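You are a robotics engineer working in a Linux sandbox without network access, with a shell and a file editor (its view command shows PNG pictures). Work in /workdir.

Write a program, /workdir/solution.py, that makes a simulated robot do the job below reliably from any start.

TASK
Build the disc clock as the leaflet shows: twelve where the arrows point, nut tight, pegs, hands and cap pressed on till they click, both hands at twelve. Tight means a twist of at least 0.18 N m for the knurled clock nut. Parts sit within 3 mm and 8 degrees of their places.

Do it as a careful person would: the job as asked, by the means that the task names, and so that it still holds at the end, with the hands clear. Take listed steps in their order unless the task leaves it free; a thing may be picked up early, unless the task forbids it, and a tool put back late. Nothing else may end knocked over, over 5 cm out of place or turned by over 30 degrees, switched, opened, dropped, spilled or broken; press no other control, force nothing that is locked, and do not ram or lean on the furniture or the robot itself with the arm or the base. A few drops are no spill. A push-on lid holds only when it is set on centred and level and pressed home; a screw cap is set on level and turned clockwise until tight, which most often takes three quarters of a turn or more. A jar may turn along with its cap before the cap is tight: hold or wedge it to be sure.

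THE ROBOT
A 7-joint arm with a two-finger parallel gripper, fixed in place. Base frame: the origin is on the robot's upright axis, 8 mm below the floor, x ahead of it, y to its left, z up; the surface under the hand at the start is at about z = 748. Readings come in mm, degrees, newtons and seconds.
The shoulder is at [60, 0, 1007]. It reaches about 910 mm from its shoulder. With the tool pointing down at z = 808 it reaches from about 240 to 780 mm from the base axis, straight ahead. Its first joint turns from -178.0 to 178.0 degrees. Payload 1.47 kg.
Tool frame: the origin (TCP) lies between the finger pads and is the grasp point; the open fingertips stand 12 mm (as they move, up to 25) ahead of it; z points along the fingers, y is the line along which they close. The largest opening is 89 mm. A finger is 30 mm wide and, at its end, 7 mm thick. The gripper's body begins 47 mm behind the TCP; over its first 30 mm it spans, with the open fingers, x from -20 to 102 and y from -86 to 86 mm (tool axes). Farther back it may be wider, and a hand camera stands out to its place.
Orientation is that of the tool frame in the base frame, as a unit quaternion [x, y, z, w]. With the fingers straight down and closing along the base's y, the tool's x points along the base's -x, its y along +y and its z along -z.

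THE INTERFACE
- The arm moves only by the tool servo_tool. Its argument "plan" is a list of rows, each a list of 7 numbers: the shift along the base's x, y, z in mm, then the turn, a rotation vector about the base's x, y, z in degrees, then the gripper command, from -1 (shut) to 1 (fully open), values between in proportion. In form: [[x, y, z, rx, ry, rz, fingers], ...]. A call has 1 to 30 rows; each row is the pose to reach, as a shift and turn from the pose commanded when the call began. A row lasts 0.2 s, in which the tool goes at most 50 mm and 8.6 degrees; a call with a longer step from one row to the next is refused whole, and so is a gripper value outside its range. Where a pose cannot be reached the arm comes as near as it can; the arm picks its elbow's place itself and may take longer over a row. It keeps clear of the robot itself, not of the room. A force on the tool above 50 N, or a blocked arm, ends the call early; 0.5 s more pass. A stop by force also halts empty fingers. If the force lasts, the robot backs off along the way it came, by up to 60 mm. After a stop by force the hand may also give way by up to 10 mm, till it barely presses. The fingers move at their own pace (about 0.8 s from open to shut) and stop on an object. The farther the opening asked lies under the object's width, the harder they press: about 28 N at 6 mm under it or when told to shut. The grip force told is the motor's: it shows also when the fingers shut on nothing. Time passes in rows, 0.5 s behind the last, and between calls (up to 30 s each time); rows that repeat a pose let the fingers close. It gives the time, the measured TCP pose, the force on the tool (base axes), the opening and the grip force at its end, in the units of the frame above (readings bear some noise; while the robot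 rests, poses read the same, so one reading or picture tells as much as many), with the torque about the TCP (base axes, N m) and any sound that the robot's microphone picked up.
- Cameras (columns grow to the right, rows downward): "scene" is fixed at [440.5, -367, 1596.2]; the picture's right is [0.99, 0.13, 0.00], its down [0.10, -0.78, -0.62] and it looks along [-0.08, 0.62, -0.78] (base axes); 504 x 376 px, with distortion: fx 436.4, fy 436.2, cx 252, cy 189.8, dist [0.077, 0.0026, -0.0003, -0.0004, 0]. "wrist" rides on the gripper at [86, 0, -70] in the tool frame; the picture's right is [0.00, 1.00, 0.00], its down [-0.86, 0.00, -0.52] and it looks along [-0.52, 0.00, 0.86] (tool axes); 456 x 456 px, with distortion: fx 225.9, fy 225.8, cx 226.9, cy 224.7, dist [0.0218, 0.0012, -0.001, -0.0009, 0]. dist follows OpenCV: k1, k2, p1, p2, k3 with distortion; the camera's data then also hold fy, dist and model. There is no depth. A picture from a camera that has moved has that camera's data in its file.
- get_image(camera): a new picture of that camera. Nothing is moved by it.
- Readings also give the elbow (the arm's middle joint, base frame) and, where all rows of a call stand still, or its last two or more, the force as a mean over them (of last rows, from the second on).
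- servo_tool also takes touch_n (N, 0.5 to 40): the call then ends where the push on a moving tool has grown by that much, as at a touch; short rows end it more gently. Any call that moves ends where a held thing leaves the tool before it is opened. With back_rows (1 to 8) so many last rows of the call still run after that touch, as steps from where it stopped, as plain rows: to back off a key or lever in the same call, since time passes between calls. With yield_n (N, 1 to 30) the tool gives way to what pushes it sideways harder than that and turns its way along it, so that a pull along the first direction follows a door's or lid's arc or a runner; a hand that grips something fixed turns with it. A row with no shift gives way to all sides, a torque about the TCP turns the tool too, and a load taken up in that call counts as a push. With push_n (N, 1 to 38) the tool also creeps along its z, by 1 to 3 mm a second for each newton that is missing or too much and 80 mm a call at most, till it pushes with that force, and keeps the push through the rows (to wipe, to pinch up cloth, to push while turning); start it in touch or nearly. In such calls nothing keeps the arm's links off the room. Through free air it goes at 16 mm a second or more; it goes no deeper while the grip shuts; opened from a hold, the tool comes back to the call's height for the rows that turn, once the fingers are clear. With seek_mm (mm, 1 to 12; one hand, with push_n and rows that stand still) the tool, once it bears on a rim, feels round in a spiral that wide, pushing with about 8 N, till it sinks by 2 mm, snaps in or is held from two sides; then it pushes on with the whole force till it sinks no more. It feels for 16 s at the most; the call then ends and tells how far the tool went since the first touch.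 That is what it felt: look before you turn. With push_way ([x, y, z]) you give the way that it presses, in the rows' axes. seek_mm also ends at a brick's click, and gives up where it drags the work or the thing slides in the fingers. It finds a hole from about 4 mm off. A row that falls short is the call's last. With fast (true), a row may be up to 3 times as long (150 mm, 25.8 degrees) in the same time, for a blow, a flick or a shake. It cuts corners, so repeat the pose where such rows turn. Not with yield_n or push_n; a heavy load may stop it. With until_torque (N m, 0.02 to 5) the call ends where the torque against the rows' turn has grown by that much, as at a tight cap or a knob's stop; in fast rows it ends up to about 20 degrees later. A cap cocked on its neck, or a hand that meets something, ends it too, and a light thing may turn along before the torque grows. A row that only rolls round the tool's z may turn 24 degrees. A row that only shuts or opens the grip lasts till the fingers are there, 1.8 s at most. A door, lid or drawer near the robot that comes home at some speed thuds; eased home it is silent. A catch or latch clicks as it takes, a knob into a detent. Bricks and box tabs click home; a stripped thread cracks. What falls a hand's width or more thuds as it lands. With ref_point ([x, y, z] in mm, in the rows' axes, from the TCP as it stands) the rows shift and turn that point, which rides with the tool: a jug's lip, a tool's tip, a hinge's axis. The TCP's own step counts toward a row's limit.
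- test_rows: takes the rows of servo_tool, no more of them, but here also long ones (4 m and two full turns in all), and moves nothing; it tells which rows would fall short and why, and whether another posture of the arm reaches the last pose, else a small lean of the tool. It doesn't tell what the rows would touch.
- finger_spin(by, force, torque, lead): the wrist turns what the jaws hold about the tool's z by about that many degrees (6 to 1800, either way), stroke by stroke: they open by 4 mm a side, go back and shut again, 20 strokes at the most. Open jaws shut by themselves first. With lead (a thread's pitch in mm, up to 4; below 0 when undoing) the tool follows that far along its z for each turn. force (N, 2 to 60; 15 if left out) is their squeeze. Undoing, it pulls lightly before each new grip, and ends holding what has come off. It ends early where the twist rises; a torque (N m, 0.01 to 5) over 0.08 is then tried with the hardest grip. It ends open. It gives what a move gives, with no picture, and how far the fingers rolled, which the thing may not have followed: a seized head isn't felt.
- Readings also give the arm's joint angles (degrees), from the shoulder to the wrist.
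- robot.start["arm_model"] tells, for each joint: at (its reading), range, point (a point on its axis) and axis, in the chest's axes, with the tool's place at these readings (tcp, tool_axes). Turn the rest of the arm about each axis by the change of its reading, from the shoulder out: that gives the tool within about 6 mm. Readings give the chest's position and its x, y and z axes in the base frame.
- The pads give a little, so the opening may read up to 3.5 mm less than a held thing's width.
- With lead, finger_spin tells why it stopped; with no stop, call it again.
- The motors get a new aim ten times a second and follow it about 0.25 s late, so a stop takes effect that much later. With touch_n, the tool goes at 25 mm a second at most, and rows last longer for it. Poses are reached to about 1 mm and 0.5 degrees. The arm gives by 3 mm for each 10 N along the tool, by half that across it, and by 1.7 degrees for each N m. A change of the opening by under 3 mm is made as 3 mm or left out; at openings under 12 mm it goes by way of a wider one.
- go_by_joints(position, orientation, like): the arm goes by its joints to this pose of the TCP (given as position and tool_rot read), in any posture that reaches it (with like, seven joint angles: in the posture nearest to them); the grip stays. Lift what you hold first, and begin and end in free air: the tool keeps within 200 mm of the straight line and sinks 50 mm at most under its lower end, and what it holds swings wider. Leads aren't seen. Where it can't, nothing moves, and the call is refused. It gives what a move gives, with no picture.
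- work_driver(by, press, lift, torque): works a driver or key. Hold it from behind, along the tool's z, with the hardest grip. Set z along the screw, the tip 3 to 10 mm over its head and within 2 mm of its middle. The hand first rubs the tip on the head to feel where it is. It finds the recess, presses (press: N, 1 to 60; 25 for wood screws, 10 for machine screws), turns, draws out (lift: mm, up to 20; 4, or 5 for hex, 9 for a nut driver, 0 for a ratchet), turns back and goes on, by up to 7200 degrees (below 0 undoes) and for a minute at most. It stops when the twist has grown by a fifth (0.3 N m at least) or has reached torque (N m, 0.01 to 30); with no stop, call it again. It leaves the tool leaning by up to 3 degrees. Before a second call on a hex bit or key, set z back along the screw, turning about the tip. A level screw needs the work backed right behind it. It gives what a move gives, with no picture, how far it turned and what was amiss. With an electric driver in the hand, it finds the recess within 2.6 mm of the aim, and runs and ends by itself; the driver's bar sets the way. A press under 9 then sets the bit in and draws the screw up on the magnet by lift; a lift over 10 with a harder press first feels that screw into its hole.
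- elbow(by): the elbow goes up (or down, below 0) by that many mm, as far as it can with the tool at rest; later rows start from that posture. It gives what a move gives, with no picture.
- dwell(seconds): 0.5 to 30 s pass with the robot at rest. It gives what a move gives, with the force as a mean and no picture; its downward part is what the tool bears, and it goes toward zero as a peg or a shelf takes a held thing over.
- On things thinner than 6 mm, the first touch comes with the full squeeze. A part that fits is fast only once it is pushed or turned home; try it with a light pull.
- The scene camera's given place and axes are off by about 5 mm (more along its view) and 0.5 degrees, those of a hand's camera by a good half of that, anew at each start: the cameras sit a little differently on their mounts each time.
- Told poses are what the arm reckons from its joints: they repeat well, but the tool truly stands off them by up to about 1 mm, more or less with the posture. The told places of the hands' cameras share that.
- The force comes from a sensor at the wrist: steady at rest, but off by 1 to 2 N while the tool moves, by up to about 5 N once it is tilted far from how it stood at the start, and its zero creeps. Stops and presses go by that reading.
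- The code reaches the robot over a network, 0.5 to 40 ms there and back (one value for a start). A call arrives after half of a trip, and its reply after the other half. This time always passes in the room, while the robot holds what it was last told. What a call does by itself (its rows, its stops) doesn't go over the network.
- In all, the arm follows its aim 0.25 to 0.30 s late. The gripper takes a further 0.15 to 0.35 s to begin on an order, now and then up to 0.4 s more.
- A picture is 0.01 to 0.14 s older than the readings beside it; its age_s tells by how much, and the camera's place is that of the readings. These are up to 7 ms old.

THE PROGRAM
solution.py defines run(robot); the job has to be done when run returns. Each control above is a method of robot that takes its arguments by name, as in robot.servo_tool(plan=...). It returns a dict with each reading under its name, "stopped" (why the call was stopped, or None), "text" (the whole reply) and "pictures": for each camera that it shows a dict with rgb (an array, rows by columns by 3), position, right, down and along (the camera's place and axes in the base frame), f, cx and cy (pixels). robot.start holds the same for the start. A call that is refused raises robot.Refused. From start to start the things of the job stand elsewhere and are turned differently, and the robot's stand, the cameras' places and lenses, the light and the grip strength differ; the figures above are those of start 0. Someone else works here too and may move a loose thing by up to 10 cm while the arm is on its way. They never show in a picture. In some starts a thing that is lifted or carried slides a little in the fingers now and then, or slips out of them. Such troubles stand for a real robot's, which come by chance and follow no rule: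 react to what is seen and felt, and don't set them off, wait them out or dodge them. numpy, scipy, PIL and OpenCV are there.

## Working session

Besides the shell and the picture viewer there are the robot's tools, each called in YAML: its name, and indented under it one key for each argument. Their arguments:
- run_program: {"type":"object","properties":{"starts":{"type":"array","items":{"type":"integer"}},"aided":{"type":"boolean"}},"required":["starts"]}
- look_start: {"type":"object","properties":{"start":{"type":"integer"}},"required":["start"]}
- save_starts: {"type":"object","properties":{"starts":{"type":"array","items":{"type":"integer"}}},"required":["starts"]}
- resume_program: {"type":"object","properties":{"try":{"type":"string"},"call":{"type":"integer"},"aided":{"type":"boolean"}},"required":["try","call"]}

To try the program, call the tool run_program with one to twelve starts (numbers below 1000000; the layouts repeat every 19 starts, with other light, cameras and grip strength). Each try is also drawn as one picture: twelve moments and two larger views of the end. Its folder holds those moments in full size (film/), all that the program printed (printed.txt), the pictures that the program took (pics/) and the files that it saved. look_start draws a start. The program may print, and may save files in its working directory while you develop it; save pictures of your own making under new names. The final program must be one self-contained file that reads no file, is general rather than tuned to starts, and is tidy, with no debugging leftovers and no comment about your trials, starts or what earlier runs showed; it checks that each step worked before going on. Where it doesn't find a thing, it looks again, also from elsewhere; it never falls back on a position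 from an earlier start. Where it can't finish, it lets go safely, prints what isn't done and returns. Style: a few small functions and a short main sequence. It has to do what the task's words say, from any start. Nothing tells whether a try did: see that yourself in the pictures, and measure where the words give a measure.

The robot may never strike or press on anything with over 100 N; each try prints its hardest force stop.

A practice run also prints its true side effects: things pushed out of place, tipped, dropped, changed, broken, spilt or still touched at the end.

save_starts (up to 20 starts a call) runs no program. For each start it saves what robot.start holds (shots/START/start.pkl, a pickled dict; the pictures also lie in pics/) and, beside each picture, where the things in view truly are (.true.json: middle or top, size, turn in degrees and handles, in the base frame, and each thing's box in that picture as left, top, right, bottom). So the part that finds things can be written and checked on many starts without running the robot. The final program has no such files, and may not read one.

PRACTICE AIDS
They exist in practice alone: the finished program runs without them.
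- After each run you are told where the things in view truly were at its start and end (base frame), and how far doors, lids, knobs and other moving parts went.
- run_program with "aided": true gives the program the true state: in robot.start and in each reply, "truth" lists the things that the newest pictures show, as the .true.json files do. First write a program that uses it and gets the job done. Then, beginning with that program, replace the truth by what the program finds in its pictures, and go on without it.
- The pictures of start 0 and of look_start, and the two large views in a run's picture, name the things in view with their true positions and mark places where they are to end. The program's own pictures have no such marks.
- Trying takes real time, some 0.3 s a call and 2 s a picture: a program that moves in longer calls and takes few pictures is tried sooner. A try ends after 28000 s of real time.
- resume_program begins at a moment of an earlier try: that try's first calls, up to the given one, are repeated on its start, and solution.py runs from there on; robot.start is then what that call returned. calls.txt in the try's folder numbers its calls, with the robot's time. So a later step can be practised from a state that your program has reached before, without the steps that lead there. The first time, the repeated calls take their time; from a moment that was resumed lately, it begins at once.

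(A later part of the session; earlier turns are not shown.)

```bash
cd /workdir && cat src/70_steps.py
```

```text
# ---------------------------------------------------------------- the face

SEARCH = [(0, 0), (1, 0), (-1, 0), (0, 1), (0, -1)]


def scoop(face, tilt, depth, opening, lift):
    """The tool pose with the lower finger so deep under the face's rim, and the rim raised by lift."""
    return (face @ turned(z=FREE_SIDE) @ shifted(FACE.radius, 0, lift) @ turned(y=-90 - tilt)
            @ shifted(opening / 2, 0, depth - tip_of(opening)) @ turned(z=-90))


def measure_face(bench):
    views = bench.look_round(apply(bench.face.pose, FACE.height * UP + [0, 12, 0]), [(200, 25), (240, 25)])
    face, match = fit(DIAL, bench.face.pose, views, [10, 10, 8, 3, 3, 5], (12, 8, 5, 3, 2, 2))
    if match < 0.5:
        raise Trouble("the face is not where it was")
    bench.face.pose = toward_twelve(face, views)
    return bench.face.pose


def clear_the_way(bench):
    """Moves the parts aside that the face would cover or the level hand would touch."""
    reserved = [Part(WORK_ROOM, placed(frame, [*frame[:2, 3], bench.jig[2, 3]])) for frame in (bench.jig, bench.face.pose)]
    room = Relief(reserved, bench.jig[:3, 3])
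    for _ in range(12):
        in_the_way = [part for part in bench.loose if room.under(part.middle) > room.table + 1]
        if not in_the_way:
            return
        if not any(rearrange(bench, bench.examine(part), reserved) for part in in_the_way):
            raise Trouble(f"a {in_the_way[0].shape.name} lies in the face's way")


def draw_out(arm, face):
    """Draws the lower finger out from under the face."""
    away = pose(50 * (face @ turned(z=FREE_SIDE))[:3, 0]) @ arm.pose
    if arm.move(away, step=4):
        arm.move(away, step=4)


def lift_face(bench):
    """Slides a finger under the face's rim, levels the hand and shuts it; gives the face's pose in the hand."""
    arm, face = bench.arm, bench.face.pose
    outward = (face @ turned(z=FREE_SIDE))[:3, 0]
    bench.travel(pose(45 * outward) @ scoop(face, 31, 23, 34, -1.5), 34)
    if not arm.move(scoop(face, 31, 23, 34, -1.5), step=8, rest=2):
        arm.move(scoop(face, 30, 23, 34, 4), pose(-3 * outward) @ scoop(face, 10, 23, 20, 29), opening=[34, 20], step=4, rest=2)
        if abs(arm.grip(0) - FACE.height) < 4:
            arm.move(scoop(face, 0, 23, 15, 70), step=10, rest=2)
            return inv(scoop(face, 0, 23, 15, 0)) @ face
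        arm.move(scoop(face, 31, 23, 34, -1.5), opening=34, step=4, rest=2)
    draw_out(arm, face)
    raise Trouble("the fingers missed the face")


def release_face(bench, held, place):
    """Lets the face, which hangs just over its place, tip onto it."""
    arm = bench.arm
    lift, depth = (inv(place) @ arm.pose @ held)[2, 3], FACE.radius - norm(apply(inv(held), 25 * UP)[:2])
    arm.move(scoop(place, 3, depth, 20, lift), opening=20, rest=3)
    arm.move(scoop(place, 13, depth, 26, 13), opening=26, step=2, rest=1)
    draw_out(arm, place)
    bench.face.pose = place


def lower_face(bench, held, seat):
    """Brings the face down over the spindle, or else back to where it lay."""
    arm = bench.arm
    for x, y in SEARCH:
        aim = shifted(2 * x, 2 * y) @ seat
        for height in (64, 58):
            if arm.reading["width"] < FACE.height - 4:
                raise Trouble("the face slipped out")
            held = inv(arm.pose) @ fit(FACE, arm.pose @ held, [bench.look()], [8, 8, 1, 1, 1, 0], (12, 8, 5, 3, 2))[0]
            arm.move(shifted(z=height) @ aim @ inv(held), step=20, rest=3)
        arm.move(shifted(z=22) @ aim @ inv(held), step=2, rest=2, touch_n=4)
        if (inv(seat) @ arm.pose @ held)[2, 3] < 27:
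            return release_face(bench, held, aim)
        arm.move(shifted(z=64) @ aim @ inv(held), step=10, rest=2)
    arm.move(*[shifted(z=height) @ bench.face.pose @ inv(held) for height in (70, 27)], step=15, rest=2)
    release_face(bench, held, bench.face.pose)
    raise Trouble("the face does not go over the spindle")


def is_mounted(bench, seat):
    return (abs(step_between(seat, measure_face(bench))) < [4, 4, 2.5, 1.5, 1.5, 5]).all()


def mount_face(bench, attempt):
    seat = bench.jig @ shifted(z=JIG.height)
    clear_the_way(bench)
    if not is_mounted(bench, seat):
        lower_face(bench, lift_face(bench), seat)
        if not is_mounted(bench, seat):
            raise Trouble("the face does not sit on the movement")


# ---------------------------------------------------------------- the small parts

@dataclass
class Step:
    shape: Shape
    height: float       # of the seated part's foot over the face
    entry: float        # how far over its seat the part first meets the hole or the spindle
    started: float      # how near to its seat it has to be before it is let go
    force: float        # with which it is pushed there
    hour: int = 0       # of a peg


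def seat_of(bench, step):
    if step.hour:
        return bench.face.pose @ turned(z=-30 * step.hour) @ shifted(83, 0, FACE.height + step.height)
    axis = next((part for part in bench.built if part.shape is NUT), bench.face).middle
    return pose([*axis[:2], bench.face.pose[2, 3] + FACE.height + step.height], (0, 0, bearing(bench.face.pose[:, 0])))


def inspect_spindle(bench, step):
    """Finds the spindle's axis anew, as the movement has play in its jig; gives the step's part if it is on it."""
    seat = seat_of(bench, step)
    views = bench.look_round(bench.face.middle + 40 * UP)
    for nut in (part for part in bench.built if part.shape is NUT):
        nut.pose, _ = fit(NUT, nut.pose, views, [3, 3, 1, 0, 0, 0], visible=bench.relief([nut]).in_sight)
    guesses = [shifted(z=rise) @ seat @ pose(step.shape.middle, (roll, 0, 0)) @ pose(-step.shape.middle)
               for rise in (0, 5) for roll in (0, 180)[:1 + bool(step.shape.length)]]
    part = Part(step.shape, *best_fit(step.shape, guesses, views, [1, 1, 4, *[5 * bool(step.shape.length)] * 2, 15], (10, 6, 4, 3, 2)))
    if part.match < 0.26 or part.pose[2, 3] < seat[2, 3] - 2.5:
        return None
    bench.loose = [part] + [other for other in bench.loose if other.shape is not step.shape]
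    return part


def choose(bench, shape, seat, attempt):
    """The loose part of that kind to take next: one on the face, then those that lie, then the nearest."""
    for wide in (False, True, None):
        parts = [part for part in bench.loose if part.shape is shape]
        parts = [part for part in parts if apart(part.middle, bench.face.middle) < FACE.radius] or parts
        if parts:
            parts.sort(key=lambda part: (tilt_of(part.pose) < UPRIGHT, apart(part.middle, seat[:3, 3])))
            return parts[attempt // 2 % len(parts)]
        if wide is not None:
            bench.scan(wide)
    raise Trouble(f"no {shape.name} is to be seen")


def is_within(part, seat, height):
    """Whether the part stands no more than so high over its seat, in line with it."""
    if part is None:
        return False
    off = inv(seat) @ part.pose
    return norm(off[:2, 3]) < 3 and off[2, 3] < height and tilt_of(off) < 20 and not (part.shape.length and abs(bearing(off[:, 0])) > 4)


def find_hole(bench, view, seat):
    """A peg's seat as the picture shows it. The clock turns a little in its jig as the pegs go in."""
    hole, match = fit(HOLE, shifted(z=6) @ seat, [view], [3, 3, 0, 0, 0, 0], (12, 8, 5, 3, 2))
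    if match < 0.5:
        return seat
    turn = bearing(hole[:3, 3] - bench.face.middle) - bearing(seat[:3, 3] - bench.face.middle)
    bench.face.pose = spun(bench.face.pose, 0, 0, wrapped(turn))
    return shifted(z=-6) @ hole


def line_up(bench, step, seat):
    """Brings the held part over its seat and looks at both; gives the tool pose that would seat it."""
    arm, held = bench.arm, bench.held
    bench.travel(shifted(z=step.entry + 20) @ seat @ inv(held.pose))
    view = bench.look()
    seen, match = fit(held.shape, arm.pose @ held.pose, [view], [3, 0.1, 0.1, 0, 0, 2], (12, 8, 5, 3, 2), axes=arm.pose)
    if match > 0.4 and apart(seen[:3, 3], (arm.pose @ held.pose)[:3, 3]) > 2.5:
        held.pose = inv(arm.pose) @ seen
    return (find_hole(bench, view, seat) if step.hour else seat) @ inv(held.pose)


def start_peg(bench, step, aim):
    """Tells whether the peg finds its hole, which draws it to the middle and, unlike the rim, is springy.
    It is left bearing lightly: let go in the air or under strain, it would spring away."""
    arm = bench.arm
    for _ in range(3):
        bench.expect_free(arm.jump(shifted(z=step.entry + 4) @ aim, arm.joints) or arm.move(shifted(z=-3) @ arm.pose, rest=3))
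        idle = arm.reading["wrist_force"]
        pull = arm.bear(idle, 1)
        if norm(pull) < 1.3:
            break
        aim = shifted(*pull / 2.5) @ aim
    bench.expect_free(None)
    touch = arm.pose[2, 3]
    arm.bear(idle, 3.3)
    if arm.pose[2, 3] > touch - 0.75 or arm.clicked:
        return False
    arm.move(shifted(z=5) @ arm.pose, rest=2)
    arm.bear(idle, 0.6, 1.6)
    return True


def start_on_spindle(bench, step, aim):
    bench.expect_free(bench.arm.jump(shifted(z=min(step.entry + 6, (bench.arm.pose - aim)[2, 3])) @ aim, bench.arm.joints))
    return bench.arm.slide_down(shifted(z=1) @ aim, step.force)[2, 3] < aim[2, 3] + step.started


def insert(bench, step, seat):
    """Starts the held part into its hole or down the spindle, and lets it go."""
    arm, aim = bench.arm, line_up(bench, step, seat)
    for x, y in SEARCH:
        started = (start_peg if step.hour else start_on_spindle)(bench, step, shifted(x, y) @ aim)
        bench.expect_free(None)
        if started or arm.clicked:
            return let_go(bench)
        arm.move(shifted(z=4) @ arm.pose, rest=1)
    raise Trouble(f"the {step.shape.name} does not go on")


def tighten(bench, nut, seat):
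    arm = bench.arm
    tool = placed(pointing(arm.outward(nut.middle)), [*nut.middle[:2], seat[2, 3] + tip_of(26) + 3.5])
    for _ in range(5):
        bench.travel(shifted(z=8) @ tool, 36)
        arm.move(tool, step=4)
        arm.call("finger_spin", by=900, force=15, torque=0.25, lead=0.75)
        if "torque asked" in arm.reading["text"]:
            return
    raise Trouble("the nut does not get tight")


def press(bench, part, limit):
    """Presses a part home with the fingertips, which stand astride the spindle where that sticks out."""
    arm, opening = bench.arm, 9 if part.shape.length else 0
    tool = placed(pointing(arm.outward(part.middle)), part.pose[:3, 3] + (part.shape.height + tip_of(opening)) * UP)
    bench.travel(shifted(z=6) @ tool, opening)
    arm.move(shifted(z=-3) @ tool, step=1, touch_n=2)
    arm.press_down(limit)
    if opening:
        arm.grip(20)
    if not arm.clicked:
        raise Trouble(f"the {part.shape.name} did not click")


def fetch(bench, part, seat):
    """Takes the part upright, once it has been stood up or moved as needed; gives the seat, turned to suit the grip."""
    for _ in range(5):
        if tilt_of(part.pose) < UPRIGHT:
            part.pose, relief = pose(part.middle - part.shape.middle, (0, 0, bearing(part.pose[:, 0]))), bench.relief([part])
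            for grasp in grasps(bench, part, True, (0, 6, 12)):
                place = way_down(bench, relief, part, grasp, [shifted(z=1) @ seat], not part.shape.length)
                if place is not None:
                    pick(bench, part, grasp)
                    return shifted(z=-1) @ place
        part = improve(bench, part)
    raise Trouble(f"the {part.shape.name} cannot be set upright")


def mount(bench, attempt, step):
    part = None if step.hour else inspect_spindle(bench, step)
    arm, seat = bench.arm, seat_of(bench, step)
    part = part or bench.examine(choose(bench, step.shape, seat, attempt))
    anew = not is_within(part, seat, step.started + 4) or attempt % 3 == 2 and not arm.clicked and step.shape is not NUT
    if anew:
        part = insert(bench, step, fetch(bench, part, seat))
        if not arm.clicked:
            part = bench.examine(part) if step.hour else inspect_spindle(bench, step)
            if not is_within(part, seat_of(bench, step), step.started + 4):
                raise Trouble(f"the {step.shape.name} did not stay in line with its seat")
    if step.shape is NUT:
        tighten(bench, part, seat)
        part = inspect_spindle(bench, step)
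    if step.shape in (DISC, NUT):
        measure_face(bench)
        if not is_within(part, seat_of(bench, step), 2):
            raise Trouble(f"the {step.shape.name} is not down on its seat")
    elif not arm.clicked:
        press(bench, part, 22 if anew else 34)
    bench.loose.remove(part)
    bench.built.append(Part(step.shape, seat_of(bench, step)))
    arm.clicked = False


STEPS = ([Step(DISC, 0, 35, 2, 4), Step(NUT, 6, 29, 7, 3)]
         + [Step(RED_PEG, -6, 8, 10, 0, hour) for hour in (12, 3, 6, 9)]
         + [Step(BROWN_PEG, -6, 8, 10, 0, hour) for hour in (1, 2, 11, 4, 10, 5, 7, 8)]
         + [Step(HOUR_HAND, 15, 20, 5.5, 10), Step(MINUTE_HAND, 22.5, 12.5, 7, 10), Step(CAP, 30, 5, 3, 10)])


# ---------------------------------------------------------------- the job

def put_aside(bench):
    if bench.held:
        part = Part(bench.held.shape, bench.arm.pose @ bench.held.pose)
        grasp = Grasp(bench.arm.pose, round(bench.arm.reading["width"]), 0, 0)
        hanging = Part(part.shape, pointing(0) @ bench.held.pose)
        places = [pose(spot - way.lowest) @ way.pose for way in (part, hanging) for spot in free_spots(bench, part)]
        place = way_down(bench, bench.relief(), part, grasp, places, drop=13)
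        if place is None:
            raise Trouble(f"there is no room to put the {part.shape.name} down")
        set_down(bench, place)


def persist(action, bench, *arguments, tries=8):
    """Tries a step till it works; between the tries it empties the hand and looks for parts that went astray."""
    for attempt in range(tries):
        try:
            put_aside(bench)
            if attempt and action is not survey and len(bench.loose + bench.built) != len(STEPS):
                bench.scan(wide=attempt > 1)
            return action(bench, attempt, *arguments)
        except Trouble:
            if attempt == tries - 1:
                raise


def check_clock(bench):
    views = bench.look_round(bench.face.middle + 45 * UP, [(200, 25), (240, 25)])
    for step, part in zip(STEPS[2:], bench.built[2:]):
        seen, match = fit(part.shape, part.pose, views, [3, 3, 3, 0, 0, 10], (8, 5, 3, 2), visible=bench.relief([part]).in_sight)
        if match > 0.4 and not is_within(Part(part.shape, seen), seat_of(bench, step), 3):
            print(f"The {part.shape.name} looks out of place.")


def build(bench):
    persist(survey, bench, tries=4)
    persist(mount_face, bench, tries=4)
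    for step in STEPS:
        persist(mount, bench, step)
    check_clock(bench)


def give_up(bench, trouble):
    left = [step.shape.name for step in STEPS[len(bench.built):]]
    print(f"Stopped, as {trouble}. Not mounted: {', '.join(left)}.")
    with suppress(Trouble):
        put_aside(bench)
    with suppress(Trouble):
        bench.arm.grip(min(bench.arm.reading["width"] + 8, WIDEST))
        bench.arm.move(shifted(z=80) @ bench.arm.pose, step=10)


def run(robot):
    bench = Bench(robot)
    try:
        build(bench)
    except Trouble as trouble:
        give_up(bench, trouble)
```

```bash
cd /workdir && cat src/60_grasp.py src/50_bench.py
```

```text
# ---------------------------------------------------------------- taking and setting down

HOVER = 32
UPRIGHT = 8         # a part tilted less than this is taken to stand
OVERTURNED = 110    # a part tilted further than this cannot be stood up in one move


@dataclass
class Grasp:
    tool: np.ndarray
    width: int
    opening: int
    score: float


def best_grasp(part, relief, yaw, lean, exact):
    """The best grip with the tool turned that way. An exact one leaves the part's foot free."""
    shape, tool = part.shape, placed(pointing(yaw, lean), part.middle)
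    across = apply(inv(tool) @ part.pose, shape.corners)[:, 1]
    width = round(np.ptp(across))
    tip, span = tip_of(width), 0 if exact else shape.length
    tool = tool @ shifted(0, (across.max() + across.min()) / 2, -tip)
    sides, rises = np.arange(-15 - span, 15.1 + span, 1.5), np.arange(-7, 14, 0.5)
    shifts = apply(turned(z=yaw), lattice(sides, 0, rises)).reshape(len(sides), -1, 3)
    axis, length = (apply(inv(tool), apply(part.pose, line) - shifts[:, :, None]) for line in
                    (np.outer(np.linspace(*shape.band, 12), UP), np.linspace([0, 0, 2], [span, 0, 2], 20)))
    hold, on_blade = (np.clip(np.minimum(15 - abs(line[..., 0]), tip - line[..., 2]) / 4, 0, 1).mean(2) for line in (axis, length))
    if span:
        hold = np.maximum(hold * (abs(part.pose[2, 2]) > 0.9), 3 * on_blade)
    if exact:
        pads = apply(inv(part.pose), apply(tool, lattice([-15, 15], 0, tip)) + shifts[:, :, None])
        hold *= pads[..., 2].min(2) > max(shape.band[0] + 0.9, 2.2 * norm(part.pose[:2, 2]))
    elif tilt_of(part.pose) > OVERTURNED and not span:
        hold *= sides[:, None] > 8
    options = []
    for slack, margin, merit in ((12, 4, 0.45), (8, 2.5, 0.3), (5, 1.2, 0)):
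        body = apply(tool, gripper(width if exact else width // 3, width + slack, margin))
        gaps = np.array([[relief.gap(body + shift)] for shift in shifts[:, 0]]) + rises - rises[0]
        scores = np.where((gaps > 0.2 + 0.7 * exact) & (hold > 0.3), hold + merit - abs(sides[:, None]) / 150 - abs(lean) / 60, -np.inf)
        options.append(Grasp(pose(shifts.reshape(-1, 3)[scores.argmax()]) @ tool, width, width + slack, scores.max()))
    return max(options, key=lambda grasp: grasp.score)


def grasps(bench, part, exact, leans):
    """The free grips on a part that the arm reaches, the best first."""
    relief, found, tilted = bench.relief([part]), [], np.sin(np.radians(tilt_of(part.pose)))
    heading = bearing(part.pose[:, 0 if part.shape.length else 2])
    any_way = not part.shape.length and not (exact and tilted > 0.02)
    for turn, lean in product(range(0, 360, 15 if any_way else 180), {sign * lean for lean in leans for sign in (1, -1)}):
        grasp = best_grasp(part, relief, heading + turn, lean, exact)
        grasp.score -= tilted * abs(np.sin(np.radians(turn)) if part.shape in (DISC, NUT) else np.sin(np.radians(2 * turn)) / 2)
        grasp.score -= abs(wrapped(heading + turn - bench.arm.outward(part.middle))) / 2000
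        found.append(grasp)
    return (grasp for grasp in sorted(found, key=lambda grasp: -grasp.score)
            if grasp.score > -np.inf and all(bench.reaches(shifted(z=HOVER + more) @ grasp.tool) for more in (0, 8)))


def way_down(bench, relief, part, grasp, places, any_yaw=True, drop=0):
    """The first of the places, turned as suits the arm, where the gripped part can be let go, or None."""
    def fall(place):
        return max(-relief.gap(apply(place @ grip, body)), 0)

    def awkwardness(place):
        tool = place @ grip
        if part.shape.length:
            front = place[:, int(tilt_of(place) > OVERTURNED)]
        else:
            front = place[:, 2] if 5 < tilt_of(place) < 175 else tool[:, 0]
        return (fall(place) + abs(apart(apply(tool, -300 * UP), bench.arm.shoulder) - 420) / 200
                - front @ turned(z=bench.arm.outward(tool[:3, 3]))[:, 0])

    grip, body = inv(part.pose) @ grasp.tool, gripper(grasp.width, grasp.width + 7, 1.5)
    for place in places:
        options = [spun(place, 0, 0, yaw) for yaw in range(0, 360 if any_yaw else 1, 10)]
        for option in sorted((option for option in options if fall(option) <= drop), key=awkwardness):
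            option = shifted(z=fall(option)) @ option
            if all(bench.reaches(shifted(z=lift) @ option @ grip) for lift in (0, 60)):
                return option
    return None


def pick(bench, part, grasp):
    arm = bench.arm
    bench.travel(shifted(z=HOVER) @ grasp.tool, grasp.opening)
    if arm.move(grasp.tool, step=4, rest=1, touch_n=5) and arm.pose[2, 3] > grasp.tool[2, 3] + 2:
        raise Trouble(f"the fingers met something beside the {part.shape.name}")
    if not 2 < arm.grip(0) < grasp.width + 3:
        arm.grip(grasp.opening)
        raise Trouble(f"the fingers missed the {part.shape.name}")
    held = inv(arm.pose) @ part.pose
    held[1, 3] = (inv(grasp.tool) @ part.pose)[1, 3]
    bench.held, bench.held_width, arm.clicked = Part(part.shape, held), arm.reading["width"], False
    bench.loose.remove(part)


def let_go(bench):
    """Opens the fingers a little; gives the part as it then stands."""
    part = Part(bench.held.shape, bench.arm.pose @ bench.held.pose)
    bench.arm.grip(min(round(bench.arm.reading["width"]) + 8, WIDEST))
    bench.held = None
    bench.loose.append(part)
    return part


def set_down(bench, place):
    tool = place @ inv(bench.held.pose)
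    bench.travel(shifted(z=12) @ tool)
    bench.arm.move(shifted(z=-3) @ tool, step=1, touch_n=3)
    bench.expect_free(None)
    part = let_go(bench)
    if abs(tool[2, 1]) > 0.3:       # the part leans on the lower finger, which would tip it back if it rose
        bench.arm.move(bench.arm.pose @ shifted(z=-25), step=3)
    return part


def free_spots(bench, part, reserved=()):
    """Places on the table with room all round, and more of it toward tall things; those near the part first."""
    relief = Relief([*reserved, bench.face, *bench.fixtures, *bench.loose], bench.jig[:3, 3])
    spots = apply(bench.jig, lattice(range(-110, 111, 10), range(-430, 250, 10), 0))
    rooms = relief.room(spots, relief.table)
    merit = (np.minimum(rooms, 50 + part.shape.length) - apart(spots, part.middle) / 50
             - np.maximum(apart(spots, bench.arm.shoulder) - 580, 0) / 3
             - 3 * Relief([Part(WORK_ROOM, bench.jig)], bench.jig[:3, 3]).under(spots))
    chosen = []
    for k in np.argsort(-merit):
        if all(apart(spots[k], other) > 45 for other in chosen) and (not chosen or rooms[k] > 30):
            chosen.append(spots[k])
    return chosen[:8]


def places_on_face(bench):
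    """Free places on the face, which is high enough for the hand to lie level beside it."""
    relief, sides = bench.relief(), sorted(range(0, 360, 15), key=lambda side: abs(wrapped(side - FREE_SIDE)))
    places = [bench.face.pose @ turned(z=side) @ shifted(radius, 0, FACE.height) for radius in (62, 48) for side in sides]
    return [place for place in places if relief.gap(apply(place, circle(12, 1))) > 0]


def ways_to_stand(bench, part, spots):
    stands = [peg.pose @ shifted(z=RED_PEG.height) for peg in bench.built[::-1] if peg.shape is RED_PEG is not part.shape]
    places = places_on_face(bench) + stands + [pose(spot) for spot in spots]
    return ((grasp, places, 0) for grasp in grasps(bench, part, True, (0, 4, 8, 15, 22, 30)))


def ways_to_park(bench, part, spots, turn, leans=(0, 10, 20, 30, 40), drop=13):
    """Grips and places that bring a part to a free spot, turned toward upright by so many degrees."""
    for grasp in grasps(bench, part, False, leans):
        hinge = np.cross(part.pose[:3, 2], UP) if 1 < tilt_of(part.pose) < 160 else grasp.tool[:3, 1]
        resting = Part(part.shape, spun(part.pose, *hinge / norm(hinge) * turn))
        yield grasp, [pose(spot - resting.lowest) @ resting.pose for spot in spots], drop


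def rearrange(bench, part, reserved=()):
    """Stands a peg or the cap up if one move does that; else brings the part to where there is room, if it can."""
    relief, tilt, spots = bench.relief([part]), tilt_of(part.pose), free_spots(bench, part, reserved)
    if reserved or tilt < 1:
        better = []
    elif part.shape.length and tilt > OVERTURNED:
        better = ways_to_park(bench, part, spots, 110, (32, 36), 42)
    elif part.shape.length or part.shape.radius > 10:
        better = ways_to_park(bench, part, spots, tilt if tilt < 20 else 40)
    elif tilt > OVERTURNED:
        better = chain(ways_to_park(bench, part, [place[:3, 3] for place in places_on_face(bench)], tilt - 90, (0, 4), 2),
                       ways_to_park(bench, part, spots, tilt - 100))
    else:
        better = ways_to_stand(bench, part, spots)
    for grasp, places, drop in chain(better, ways_to_park(bench, part, spots, 0)):
        place = way_down(bench, relief, part, grasp, places, drop=drop)
        if place is not None:
            pick(bench, part, grasp)
            return set_down(bench, place)
    return None


def strokes(bench, part, low, full):
    """Straight pushes that give a part more room, the best first: where each begins, with x its way, and its length."""
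    frames = [placed(bench.jig @ turned(z=heading), part.lowest) for heading in range(0, 360, 15)]
    lengths, corners = np.arange(0, 240, 10), apply(part.pose, part.shape.corners)
    shifts = np.array([np.outer(lengths, frame[:3, 0]) for frame in frames])[:, :, None]
    core = (corners - part.middle) * [0.7, 0.7, 0.5] + part.middle + shifts
    blocked = (low.under(core) > core[..., 2]).any(2) & (lengths > 0)
    rooms = np.minimum(full.room(corners + shifts, part.lowest[2] + 2).min(2), 12)
    gains = np.where(blocked.cumsum(1), 0, rooms - rooms[0, 0] - lengths / 30)
    return [(frames[k], lengths[gains[k].argmax()]) for k in np.argsort(-gains.max(1)) if gains[k].max() > 0]


def behind(part, frame, attitude, opening):
    """The tool pose that has the lower fingertip just behind the part, as seen along the frame's x."""
    finger = apply(attitude, lattice([-15, 15], np.array([-1, 1]) * 7 if not opening else
                                     -np.sign(attitude[2, 1]) * (opening / 2 + np.array([0, 7])), tip_of(opening) - np.array([0, 12])))
    side = np.sign(attitude[1, 2]) * bool(opening)
    back = apply(inv(frame) @ part.pose, part.shape.corners)[:, 0].min() - 3
    return frame @ shifted(back - finger[:, 0].max(), side * (4 - (side * finger[:, 1]).max()), 2 - finger[:, 2].min()) @ attitude


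def nudge(bench, part):
    """Pushes a part aside with the shut fingers or, under the face's rim, with the lower one of the slanted hand."""
    arm, full = bench.arm, bench.relief([part])
    low, opening, slants = full, 0, [shifted(y=aside) @ turned(z=90) for aside in (0, 11, -11)] + [turned()]
    if bench.is_covered(part):
        low, opening = bench.relief([part, bench.face, *bench.built]), 80
        slants = [turned(z=skew) @ turned(x=sign * slant)
                  for skew in (0, 25, -25, 45, -45) for slant in (42, 46, 50, 54) for sign in (1, -1)]
    for (frame, length), slant, yaw in product(strokes(bench, part, low, full), slants, (0, 180)):
        start = behind(part, frame, slant @ pointing(yaw), opening)
        end = pose((length + 3) * frame[:3, 0]) @ start
        path = [start @ shifted(z=-80), start, end, end @ shifted(z=-80)]
        body = np.array([apply(tool, gripper(opening, opening, 1)) for tool in path])
        sweeps = (np.linspace(body[:-1], body[1:], count) for count in (1, 20))
        if (all(min(low.gap(swept), full.gap(swept[swept[..., 2] > bench.face.pose[2, 3]])) > 0.5 for swept in sweeps)
                and all(map(bench.reaches, [shifted(z=80) @ path[0], *path]))):
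            bench.travel(path[0], opening)
            idle = arm.reading["wrist_force"]
            arm.move(start, step=4, rest=2, touch_n=5)
            arm.bear(idle, -np.inf, 1.5)
            if arm.pose[2, 3] < start[2, 3] + 6:
                arm.move(shifted(z=(arm.pose - start)[2, 3]) @ end, step=4, touch_n=7)
                part.pose = shifted(*(arm.pose - start)[:2, 3]) @ part.pose
            arm.move(arm.pose @ shifted(z=-80), step=8)
            return part
    return None


def improve(bench, part):
    """Rearranges a part or, if it is hemmed in, parks a neighbour or pushes it free; gives the part as it then lies."""
    def distance(other):
        return apart(apply(part.pose, part.shape.corners)[:, None], apply(other.pose, other.shape.points)).min()

    moved = rearrange(bench, part)
    neighbours = sorted((other for other in bench.loose if other is not part and distance(other) < 30), key=distance)
    if not (moved or any(rearrange(bench, bench.examine(other), [part]) for other in neighbours) or nudge(bench, part)):
        raise Trouble(f"the {part.shape.name} cannot be taken where it lies")
    return bench.examine(moved or part)


@lru_cache(maxsize=None)
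def gripper(inner, outer, margin):
    """Points on the gripper, a margin off its sides, while the jaws go between two openings."""
    tip, near, far, points = tip_of(inner), inner / 2, outer / 2, []
    for back, front, inside, outside, low, high, pitch in (
            (-15, 15, near, far + 7, tip - 12, tip, 2), (-15, 15, near, far + 13, tip - 39, tip - 12, 3.5),
            (-16, 16, near, far + 32, tip - 55, tip - 39, 6), (-16, 16, 0, far + 42, tip - 63, tip - 55, 8),
            (-16, 16, 0, min(far + 50, 88), -80, tip - 63, 8),
            (-24, 24, 0, 52, -77, -47, 8), (-38, 38, 0, 52, -150, -77, 12), (-57, -33, 0, 18, -122, -81, 8),
            (25, 107, 0, 15, -102, -60, 8), (-44, 44, 0, 56, -380, -150, 20)):
        least, most = np.array([[back - margin, inside, low], [front + margin, outside + margin, high]])
        box = lattice(*[np.linspace(start, end, int((end - start) / pitch) + 2) for start, end in zip(least, most)])
        skin = box[((box == least) | (box == most)).any(1)]
        points += [skin, skin * [1, -1, 1]]
    return np.vstack(points)


def viewpoint(point, attitude, distance, slant):
    """The tool pose from which the camera sees the point so far off, at that slant to the fingers."""
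    sight = distance * np.array([-np.sin(np.radians(slant)), 0, np.cos(np.radians(slant))])
    return placed(attitude, point) @ pose(-sight - [86, 0, -70])


class Bench:
    """The arm, and what is known of the things round it."""

    def __init__(self, robot):
        self.arm, self.camera = Arm(robot), Camera(np.eye(4), np.array([0.13, 0.25]))
        self.jig = pose(self.arm.shoulder + [340, 50, -260])    # the middle of the reach, until the jig is found
        self.fixtures, self.loose, self.built = [], [], []
        self.face = self.held = self.held_width = None          # a held part's pose is in the tool frame

    def relief(self, without=()):
        things = [self.face, *self.fixtures, *self.loose, *self.built]
        return Relief([thing for thing in things if thing and thing not in without], self.jig[:3, 3])

    def reaches(self, tool):
        return self.arm.posture(tool) is not None

    def body(self, *openings):
        """Points on the hand, with what it holds."""
        hand = gripper(min(openings), max(openings), 10)
        return np.vstack([hand, apply(self.held.pose, self.held.shape.points)]) if self.held else hand

    def route(self, target, before, after):
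        """The lowest way to a pose that passes over everything: how far to rise, the postures, how far to come down."""
        def is_free(postures, body):
            return all(relief.gap(apply(arm.chain(joints)[2], body)) > 10 for joints in postures)

        arm, relief, posture = self.arm, self.relief(), self.arm.posture(target)
        if posture is None:
            raise Trouble("a pose is out of reach")
        ends = [[(lift, arm.solve(shifted(z=lift) @ end, joints, margin)) for lift in (0, 25, 50, 80, 120, 170, 240, 320)]
                for end, joints, margin in ((arm.pose, arm.joints, -15), (target, posture, 10))]
        ends = sorted(product(*ends), key=lambda pair: pair[0][0] + pair[1][0])
        drawn_in = [np.r_[joints[0], -10, 0, 130, 0, 55, joints[6]] for joints in (arm.joints, posture)]
        for detour, ((rise, first), (fall, last)) in product(([], drawn_in), ends):
            postures = [first, *detour, last]
            if (first is not None and last is not None and is_free([first], self.body(before, after))
                    and is_free(np.vstack(np.linspace(postures[:-1], postures[1:], 40)), self.body(after))):
                return rise, postures[1:], fall
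        raise Trouble("there is no free way")

    def travel(self, target, opening=None):
        """Goes to a pose; with a part in the hand, in short hops, so that it is not flung far if it slips out."""
        arm, width, stride = self.arm, round(self.arm.reading["width"]), 55 if self.held else 330
        rise, (*detour, last), fall = self.route(target, width, width if opening is None else opening)
        if rise:
            self.expect_free(arm.move(shifted(z=rise) @ arm.pose, step=20))
        if opening not in (None, arm.opening):
            arm.grip(opening)
        for joints in detour:
            self.expect_free(arm.hop(arm.chain(joints)[2], joints, stride))
        self.expect_free(arm.hop(shifted(z=fall) @ target, last, stride))
        if fall:
            self.expect_free(arm.move(target, step=20, rest=2))

    def expect_free(self, stopped):
        """Checks a move. When a part slips out, the fingers may shut on the spindle, so they open again at once."""
        if self.held and (self.arm.reading["width"] < 0.65 * self.held_width or "left the tool" in (stopped or "")):
            name, self.held = self.held.shape.name, None
            self.arm.grip(self.held_width + 8)
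            raise Trouble(f"the {name} slipped out")
        if stopped and "left the tool" not in stopped:
            raise Trouble(stopped)

    def look(self):
        """A picture from where the hand is, with the fingers blanked out."""
        half, tip = self.arm.reading["width"] / 2, tip_of(self.arm.reading["width"])
        finger = np.vstack([lattice([-16, 16], [half, half + 7], tip), lattice([-16, 16], [half, half + 45], -45)])
        hidden = [finger, finger * [1, -1, 1], lattice([-20, 24], [-60, 60], [-47, -70])]
        picture = self.arm.robot.get_image(camera="wrist")["pictures"]["wrist"]
        return View(self.camera, picture, [apply(self.arm.pose, piece) for piece in hidden])

    def look_from(self, tools):
        views = []
        for tool in tools:
            self.travel(tool, WIDEST)
            views.append(self.look())
        return views

    def vantage(self, relief, point, side, sights):
        """The first free pose in reach that shows the point from that side of the arm, or None."""
        outward = self.arm.outward(point)
        for (distance, slant), lean in product(sights, (0, 12, 24)):
            tool = viewpoint(point, pointing(outward, lean) @ turned(z=-side), distance, slant)
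            if (relief.gap(apply(tool, gripper(WIDEST, WIDEST, 10))) > 13
                    and relief.in_sight(point, apply(tool, [86, 0, -70])) and self.reaches(tool)):
                return tool
        return None

    def look_round(self, point, sights=((160, 42), (190, 38), (230, 30))):
        """Close pictures of a point from three sides."""
        relief = self.relief()
        point = np.r_[point[:2], max(relief.under(point), point[2])]
        tools = {side: self.vantage(relief, point, side, sights) for side in range(-140, 141, 20)}
        sides = [side for side, tool in tools.items() if tool is not None]
        if len(sides) < 3:
            raise Trouble("a place cannot be seen")
        trio = max(combinations(sides, 3), key=lambda trio: min(np.diff([*trio, trio[0] + 360]).min(), 100)
                   - sum(abs(side) / 100 + tools[side][2, 3] / 5 for side in trio))
        return self.look_from([tools[side] for side in trio[::-1 if self.arm.joints[6] < 0 else 1]])

    def take_stock(self, views, centre, half):
        """Replaces what was known of the loose parts round a place by what the pictures show."""
        found = list(find_parts(views, self.relief(self.loose), centre, half, self.fixtures + self.built))
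        self.loose = found + [part for part in self.loose if apart(part.middle, centre) > half - 5
                              and all(apart(part.middle, other.middle) > 8 for other in found)]

    def scan(self, wide=False):
        """Looks over the table for loose parts."""
        relief = self.relief()
        spots = lattice([-150, -20, 110], range(-440, 300, 145), 0) if wide else lattice([-110, 70], [0, -190, -380], 0)
        spots = [np.r_[spot[:2], relief.under(spot)] for spot in apply(self.jig, spots)]
        tools = [self.vantage(relief, spot, 0, [(230, 15), (260, 25)]) for spot in spots]
        self.take_stock(self.look_from([tool for tool in tools if tool is not None]), np.mean(spots, 0), 520 if wide else 380)
        if wide:
            self.peek()

    def is_covered(self, part):
        return apart(part.middle, self.face.middle) < FACE.radius + 2 and part.middle[2] < self.face.pose[2, 3]

    def peek(self):
        """Looks under the face's rim, from all round."""
        relief, middle = self.relief(), self.face.middle
        spots = circle(FACE.radius + 4, relief.table + 7, 12) + middle * [1, 1, 0]
        sides = [np.clip(wrapped(bearing(spot - middle) - self.arm.outward(spot)), -150, 150) for spot in spots]
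        tools = [self.vantage(relief, spots[k], sides[k], [(170, 50), (200, 46), (230, 44)]) for k in np.argsort(sides)]
        views = self.look_from([tool for tool in tools if tool is not None])
        for view in views:
            view.blank(apply(self.face.pose, lathe((FACE.radius + 1, -1), (FACE.radius + 1, FACE.height))))
        self.loose = [part for part in self.loose if not self.is_covered(part)]
        self.loose += find_parts(views, Relief(self.fixtures, self.jig[:3, 3]), middle, 115, self.fixtures + self.loose)

    def examine(self, part):
        """Takes a close look at a loose part and its neighbours; gives the part as it is now."""
        if self.is_covered(part):
            self.peek()
        else:
            self.take_stock(self.look_round(apply(part.pose, part.shape.middle + [part.shape.length / 4, 0, 0])), part.middle, 45)
        found = [other for other in self.loose if other.shape is part.shape and apart(other.middle, part.middle) < 22]
        if not found:
            raise Trouble(f"the {part.shape.name} is not where it was")
        return min(found, key=lambda other: apart(other.middle, part.middle))


# ---------------------------------------------------------------- finding the kit

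def find_face(bench, views):
    """Finds the face, and from its ring of holes the camera's true seat and the colour of the wood."""
    guesses = [best_fit(DIAL, [pose(middle, (0, 0, yaw)) for yaw in (0, 10, 20)], [view], [20, 20, 30, 0, 0, 10], (8, 6, 4, 3, 2))
               for middle, sides, _, view in wooden_things(views, bench.jig[:3, 3] + 20 * UP) if abs(sides - 205).max() < 30]
    face, match = max(guesses, key=lambda guess: guess[1], default=(None, 0))
    if match < 0.3:
        raise Trouble("the face is not in sight")
    middle, outward = apply(face, FACE.height * UP), bench.arm.outward(face[:3, 3])
    close = bench.look_from(filter(bench.reaches, [
        viewpoint(middle, pointing(outward + side, lean), 215, 20) @ shifted(y=aside) for side, lean, aside in
        ((-120, 0, 0), (-40, 0, 0), (40, 0, 0), (120, 0, 0), (90, 30, 0), (0, -15, 0), (0, 0, -110), (0, 0, 110), (0, 40, 0))]))
    face, match = fit(DIAL, face, close + views, [20, 20, 30, 0, 0, 10], (12, 10, 8, 5, 3, 2, 2), calibrate=True)
    if match < 0.6:
        raise Trouble("the pictures of the face do not agree")
    patch = apply(face, lattice(range(-60, 61, 3), range(-60, 61, 3), FACE.height))
    bench.camera.wood = np.median([np.median(sample(view.chroma, view.pixels(patch)), 0) for view in close], 0)
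    for view in views:
        view.maps.clear()
    return toward_twelve(face, close)


def find_leaflet(views, jig):
    """The leaflet's foot is the straight line behind the kit where the table gives way to something brighter."""
    lines = []
    for frame in (jig @ shifted(230) @ turned(z=yaw) for yaw in range(-36, 37)):
        grid = apply(frame, lattice(range(-150, 150, 3), range(-450, 450, 10), 0).reshape(90, -1, 3))
        shades = np.array([sample(view.shade, pixels) * (sample(view.open, pixels) > 0.99)
                           for view in views for pixels in [view.pixels(grid)]])
        seen = np.minimum(shades[..., 3:], shades[..., :-3]) > 0
        rise = (np.clip(shades[..., 3:] - shades[..., :-3], -0.4, 0.4) * seen).sum(0)
        score = ndimage.uniform_filter1d((rise + 0.01) / (seen.sum(0) + 0.1), 42, axis=0, mode="constant")
        lines.append((score.max(), placed(frame, grid[:, 1:-2].reshape(-1, 3)[score.argmax()])))
    return max(lines, key=lambda line: line[0])[1]


def find_fixtures(bench, views, table):
    """Finds jig, peg board and tray, and turns the jig's frame the way its arrows point."""
    things = list(wooden_things(views, np.r_[bench.jig[:2, 3], table + 12]))
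    for shape in (JIG, PEG_BOARD, TRAY):
        guesses = [pose([*middle[:2], table], (0, 0, yaw)) for middle, sides, yaw, _ in things
                   if abs(sides - np.ptp(shape.corners, axis=0)[:2]).max() < 28]
        where, match = best_fit(shape, guesses, views, [20, 20, 0, 0, 0, 10], (8, 5, 3, 2))
        if match < 0.3:
            raise Trouble(f"the {shape.name} is not in sight")
        bench.fixtures.append(Part(shape, where))
    jig, board, tray = bench.fixtures
    bench.jig = jig.pose
    bench.fixtures.append(Part(MOVEMENT, jig.pose))
    close = bench.look_from([viewpoint(apply(part.pose, 30 * UP), pointing(bench.arm.outward(part.middle) + side, lean), 200, 22)
                             for part, side, lean in ((jig, -80, 0), (jig, 80, 0), (board, 0, 12), (tray, 0, 24))])
    for part in (jig, board, tray):
        part.pose, _ = fit(part.shape, part.pose, close, [5, 5, 2, 0, 0, 3])
    arrows, match = best_fit(ARROWS, [jig.pose @ turned(z=yaw) for yaw in (0, 90, 180, 270)], close[:2], [3, 3, 3, 0, 0, 2], (5, 3, 2, 2))
    if match < 0.4:
        raise Trouble("the arrows cannot be made out")
    bench.jig = placed(arrows, [*jig.pose[:2, 3], table])
    posts = tray.pose @ turned(z=180 * (tray.pose[:, 0] @ arrows[:, 0] < 0))
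    bench.fixtures += [Part(POSTS, posts), Part(RAILS, bench.face.pose @ shifted(z=-RAILS.height)),
                       Part(LEAFLET, find_leaflet(views + close, bench.jig)), Part(KEEP_OUT, bench.jig)]


def survey(bench, attempt):
    bench.fixtures, bench.face, bench.camera.mount = [], None, np.eye(4)
    views = bench.look_from([pose(bench.arm.shoulder, (0, 0, yaw + 12 * attempt * (-1) ** attempt)) @ shifted(360, 0, 125)
                             @ pointing(0, 25) for yaw in (-25, 15, 55)])
    bench.face = Part(FACE, find_face(bench, views))
    find_fixtures(bench, views, bench.face.pose[2, 3] - RAILS.height)
    bench.scan()
```

```bash
cd /workdir && cat S; ./S 059_start169 505 530 200
```

```text
#!/bin/bash
# S run from to : compact log excerpt
awk -v a=$2 -v b=$3 '/^#[0-9]+/{n=substr($1,2)+0} n>=a&&n<=b' runs/$1/log.txt | grep -v ' image$' | sed "s/{.like[^}]*}//; s/; the commanded.*//; s/ q \[[^]]*\]//; s/the force on the tool changed by as much as was asked/touch/; s/'//g; s/, push_way: \[[^]]*\]//; s/  */ /g" | cut -c1-${4:-170}
#505 go_by t914 [346.6 29.4 112.7] F [-0.1 -0.4 0.1] w 88.9 
examined brown peg [328.4 39.1 57.1] t0 y-60 m0.83 im 506
#507 servo {plan: 3} t918 [346.6 29.5 112.7] F [-0.1 -0.4 0.1] w 0.0 
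#508 go_by t920 [328.7 39.5 119. ] F [ 0. -0.2 -0. ] w 0.0 
#509 servo {plan: 4} t922 [329. 39.3 93.6] F [ 0. -0.5 0.2] w 0.0 
#510 servo {plan: 9, touch_n: 2} t924 [328.4 39.1 87.4] F [ 0. -0.4 0.3] w 0.0 stopped in row 9: touch
#511 servo {plan: 6, push_n: 4} t926 [327.8 39.4 86.3] F [ 0.6 -0.6 4.6] w 0.0 
#512 servo {plan: 6, push_n: 7} t928 [328.1 39.2 85.4] F [ 0.5 -0.3 6.8] w 0.0 
#513 servo {plan: 6, push_n: 10} t929 [327.9 39. 84.1] F [ 0.6 -0.5 10.3] w 0.0 
#514 servo {plan: 6, push_n: 13} t931 [328.1 38.5 80.8] F [ 2.4 0.8 13.7] w 0.0 heard: snap
#515 servo {plan: 9, push_n: 1} t934 [326.8 37.3 81.5] F [-0.2 -0.1 0.3] w 0.0 
 press 13 CLICK [-1.6 -1.8 -5.9] 
=== mount [(brown peg, 11)] call 515 cpu 32 real 1106
#516 servo {plan: 2} t935 [327.1 37.1 106. ] F [-0.1 -0.3 0.2] w 0.0 
#517 servo {plan: 3} t937 [327.1 37.2 106.2] F [-0.2 -0.5 0. ] w 88.9 
#518 go_by t939 [504.3 -31.1 86.7] F [ 0. -0.4 0.1] w 88.9 
#519 go_by t940 [ 645.5 -174. 63.7] F [-0.1 -0.4 0.1] w 88.9 
#521 go_by t943 [ 657.8 -143.9 63. ] F [-0.1 -0.3 0.2] w 88.9 
#523 go_by t946 [ 626.4 -136.9 63.2] F [-0.1 -0.2 0. ] w 88.9 
!!! TROUBLE the brown peg is not where it was call 524
#525 go_by t948 [420.3 -80.2 144.1] F [ 0.1 -0.4 -0.1] w 88.9 
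#526 go_by t950 [ 248.1 -136. 152.3] F [-0.2 -0.3 0.4] w 88.9 
#528 go_by t951 [245.3 13.3 188.7] F [ 0. -0.8 0.1] w 88.9 
#530 go_by t953 [ 427.7 -129.2 163.3] F [ 0.1 -0.2 -0.1] w 88.9 
```

```bash
cd /workdir && awk '/^#[0-9]+/{n=substr($1,2)+0} n>=515' runs/059_start169/log.txt | grep -v '^#\|^ fit\|^ press' | cut -c1-260 | head -150
```

```text
=== mount [('brown peg', 11)] call 515 cpu 32 real 1106
!!! TROUBLE the brown peg is not where it was call 524
scan 9 
examined brown peg [ 672.  -116.9    7. ] t90 y97 m0.81  im 544
picked sc1.05 o12 lean0 w14.1 at [-10.6   0.   20.3] 
let go brown peg [202.   32.9  57.2] t0 y-22 m1.00 
examined brown peg [202.2  32.7  57.2] t0 y71 m0.92  im 572
picked sc1.16 o12 lean0 w14.1 at [-0.1  0.  20.7] 
 start True  6.1:2.3/0.1 4.9:4.3/1.1 6.9:0.7/0.4 [ 0.6 -0.2]
let go brown peg [216.   73.   57.8] t0 y68 m1.00 
examined brown peg [216.   73.   58.3] t0 y-50 m0.85  im 598
=== mount [('brown peg', 4)] call 607 cpu 42 real 1265
examined brown peg [ 735.5 -144.7    6.6] t90 y-19 m0.59  im 619
!!! TROUBLE the brown peg is not where it was call 629
examined brown peg [ 735.6 -144.9    7. ] t90 y-20 m0.62  im 639
!!! TROUBLE the brown peg is not where it was call 649
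examined brown peg [425.1 -75.1  17.4] t0 y96 m0.94  im 655
picked sc1.16 o12 lean0 w14.1 at [-0.3 -0.  20.7] 
 start True  5.5:1.7/0.1 4.4:4.2/1.0 6.3:0.8/0.1 [0.3 0. ]
let go brown peg [326.2 -43.5  57.5] t0 y119 m1.00 
examined brown peg [326.5 -43.8  57.4] t0 y-53 m0.83  im 683
=== mount [('brown peg', 10)] call 691 cpu 52 real 1423
examined brown peg [ 735.4 -145.1    7.2] t90 y-21 m0.59  im 703
!!! TROUBLE the brown peg is not where it was call 714
examined brown peg [ 735.6 -145.1    6.6] t90 y-19 m0.59  im 723
!!! TROUBLE the brown peg is not where it was call 734
examined brown peg [475.2 -75.   17.7] t0 y61 m0.94  im 740
picked sc1.16 o12 lean0 w14.1 at [ 0.7 -0.  20.8] 
 start True  6.7:1.3/0.6 4.9:4.3/1.3 6.4:1.3/0.3 [0.5 0.1]
let go brown peg [184.8  43.4  57.2] t0 y109 m1.00 
examined brown peg [184.8  43.   58.4] t0 y-47 m0.77  im 774
=== mount [('brown peg', 5)] call 783 cpu 62 real 1599
examined brown peg [ 735.7 -144.8    6.6] t90 y-19 m0.59  im 796
!!! TROUBLE the brown peg is not where it was call 806
examined brown peg [ 735.6 -144.9    6.8] t90 y-20 m0.61  im 816
!!! TROUBLE the brown peg is not where it was call 826
examined brown peg [525.1 -74.9  17.7] t0 y96 m0.96  im 832
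picked sc1.16 o12 lean0 w14.1 at [-0.8 -0.  20.3] 
 start True  5.8:1.8/0.6 4.5:4.5/1.6 6.3:1.0/0.4 [0.2 0.6]
let go brown peg [294.9 -73.2  57.5] t0 y118 m1.00 
examined brown peg [295.1 -73.5  57.1] t0 y96 m0.83  im 863
=== mount [('brown peg', 7)] call 871 cpu 72 real 1767
examined brown peg [ 735.5 -145.1    7.2] t86 y-18 m0.62  im 883
!!! TROUBLE the brown peg is not where it was call 894
examined brown peg [ 735.7 -145.     6.9] t90 y-21 m0.65  im 904
!!! TROUBLE the brown peg cannot be taken where it lies call 904
examined brown peg [ 525.1 -125.1   17.7] t0 y166 m0.95  im 910
picked sc1.15 o12 lean0 w14.1 at [ 0.2  0.  20.4] 
 start True  6.9:1.4/0.2 5.4:4.3/1.6 7.0:0.8/0.2 [0.1 0.4]
let go brown peg [211.4 -70.7  58. ] t0 y-141 m1.00 
examined brown peg [211.8 -70.8  58.3] t0 y125 m0.79  im 942
=== mount [('brown peg', 8)] call 952 cpu 82 real 1951
examined brown peg [ 735.4 -145.     7.3] t86 y-21 m0.62  im 964
!!! TROUBLE the brown peg cannot be taken where it lies call 964
examined brown peg [ 735.6 -145.     7. ] t90 y-18 m0.64  im 973
!!! TROUBLE the brown peg cannot be taken where it lies call 973
examined brown peg [ 735.8 -145.1    7.1] t90 y-20 m0.68  im 982
!!! TROUBLE the brown peg cannot be taken where it lies call 982
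examined brown peg [ 735.7 -145.1    6.5] t90 y-22 m0.69  im 992
!!! TROUBLE the brown peg cannot be taken where it lies call 992
examined brown peg [ 735.7 -144.8    6.8] t90 y-20 m0.64  im 1002
!!! TROUBLE the brown peg is not where it was call 1011
examined brown peg [ 735.8 -145.1    6.5] t90 y-22 m0.65  im 1021
!!! TROUBLE the brown peg cannot be taken where it lies call 1021
examined brown peg [ 735.5 -144.9    6.7] t90 y-19 m0.70  im 1031
!!! TROUBLE the brown peg cannot be taken where it lies call 1031
examined brown peg [ 735.7 -144.9    6.9] t90 y-18 m0.64  im 1041
!!! TROUBLE the brown peg is not where it was call 1051
END call 1053 cpu 105 real 2079
```

```bash
cd /workdir && awk '/^#[0-9]+/{n=substr($1,2)+0} n<515' runs/059_start169/log.txt | grep -v '^#\|^ fit\|^ press\|^ start\|^let go\|^picked' | cut -c1-400 | head -80; ls runs/059_start169 | grep -v '^im_' | head -40
```

```text
=== survey [] call 0 cpu 0 real 0
scan 17 
=== mount_face [] call 43 cpu 11 real 52
face face [ 0.2 -0.1 32.6] t0 y90 m1.00 
face face [253.8  -1.2  38. ] t0 y90 m1.00 
=== mount [('centre disc', 0)] call 75 cpu 11 real 91
 best_fit centre disc [253.8  -1.2  48.5] t0 y90 m0.00
on spindle None
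examined centre disc [437.1 109.8  17.4] t0 y91 m0.74  im 87
 slide (4,)  [253.6  -0.3  45.9] 
 best_fit centre disc [254.1  -1.2  49.1] t0 y89 m0.77
on spindle centre disc [254.1  -1.2  49.1] t0 y89 m0.77
face face [253.9  -1.1  38. ] t0 y90 m1.00 
=== mount [('nut', 0)] call 116 cpu 13 real 141
 best_fit nut [254.   -1.   67.7] t0 y93 m0.08
on spindle None
examined nut [434.9  54.3  17.6] t0 y107 m0.84  im 128
 slide (3,)  [254.1  -0.3  56. ] 
 best_fit nut [254.5  -0.8  60.5] t0 y90 m0.66
on spindle nut [254.5  -0.8  60.5] t0 y90 m0.66
 best_fit nut [255.1  -0.3  55.1] t0 y103 m0.63
on spindle nut [255.1  -0.3  55.1] t0 y103 m0.63
face face [255.   -0.   38.1] t0 y90 m1.00 
=== mount [('red peg', 12)] call 178 cpu 15 real 421
examined red peg [425.1 -24.9  17.9] t0 y179 m1.00  im 184
examined red peg [255.8  83.   58.2] t0 y98 m0.98  im 213
=== mount [('red peg', 3)] call 221 cpu 17 real 507
examined red peg [475.2 -24.8  17.6] t0 y-178 m1.00  im 229
examined red peg [338.4  -1.1  58.4] t0 y-43 m0.99  im 258
=== mount [('red peg', 6)] call 268 cpu 19 real 605
examined red peg [537.1   9.   12.2] t0 y-51 m0.88  im 276
examined red peg [252.3 -82.9  58.4] t0 y-118 m0.97  im 308
=== mount [('red peg', 9)] call 316 cpu 21 real 704
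examined red peg [629.8 -77.   11.9] t0 y-173 m0.99  im 325
examined red peg [172.3   2.1  58.6] t0 y-115 m0.97  im 360
=== mount [('brown peg', 1)] call 370 cpu 24 real 815
examined brown peg [ 419.6 -183.9    7.1] t90 y28 m0.76  im 379
examined brown peg [202.9  32.   57.4] t0 y-57 m0.91  im 404
examined brown peg [297.4  71.7  58.1] t0 y-59 m0.80  im 431
=== mount [('brown peg', 2)] call 442 cpu 28 real 959
examined brown peg [ 552.9 -166.     7.1] t90 y-79 m0.74  im 450
examined brown peg [202.4  31.8  57.4] t0 y59 m0.96  im 477
examined brown peg [328.4  39.1  57.1] t0 y-60 m0.83  im 506
calls.txt
film
film.png
log.txt
pics
printed.txt
solution.py
state_0000.pk
state_0043.pk
state_0075.pk
state_0116.pk
state_0178.pk
state_0221.pk
state_0268.pk
state_0316.pk
state_0370.pk
state_0442.pk
state_0515.pk
state_0607.pk
state_0691.pk
state_0783.pk
state_0871.pk
state_0952.pk
```

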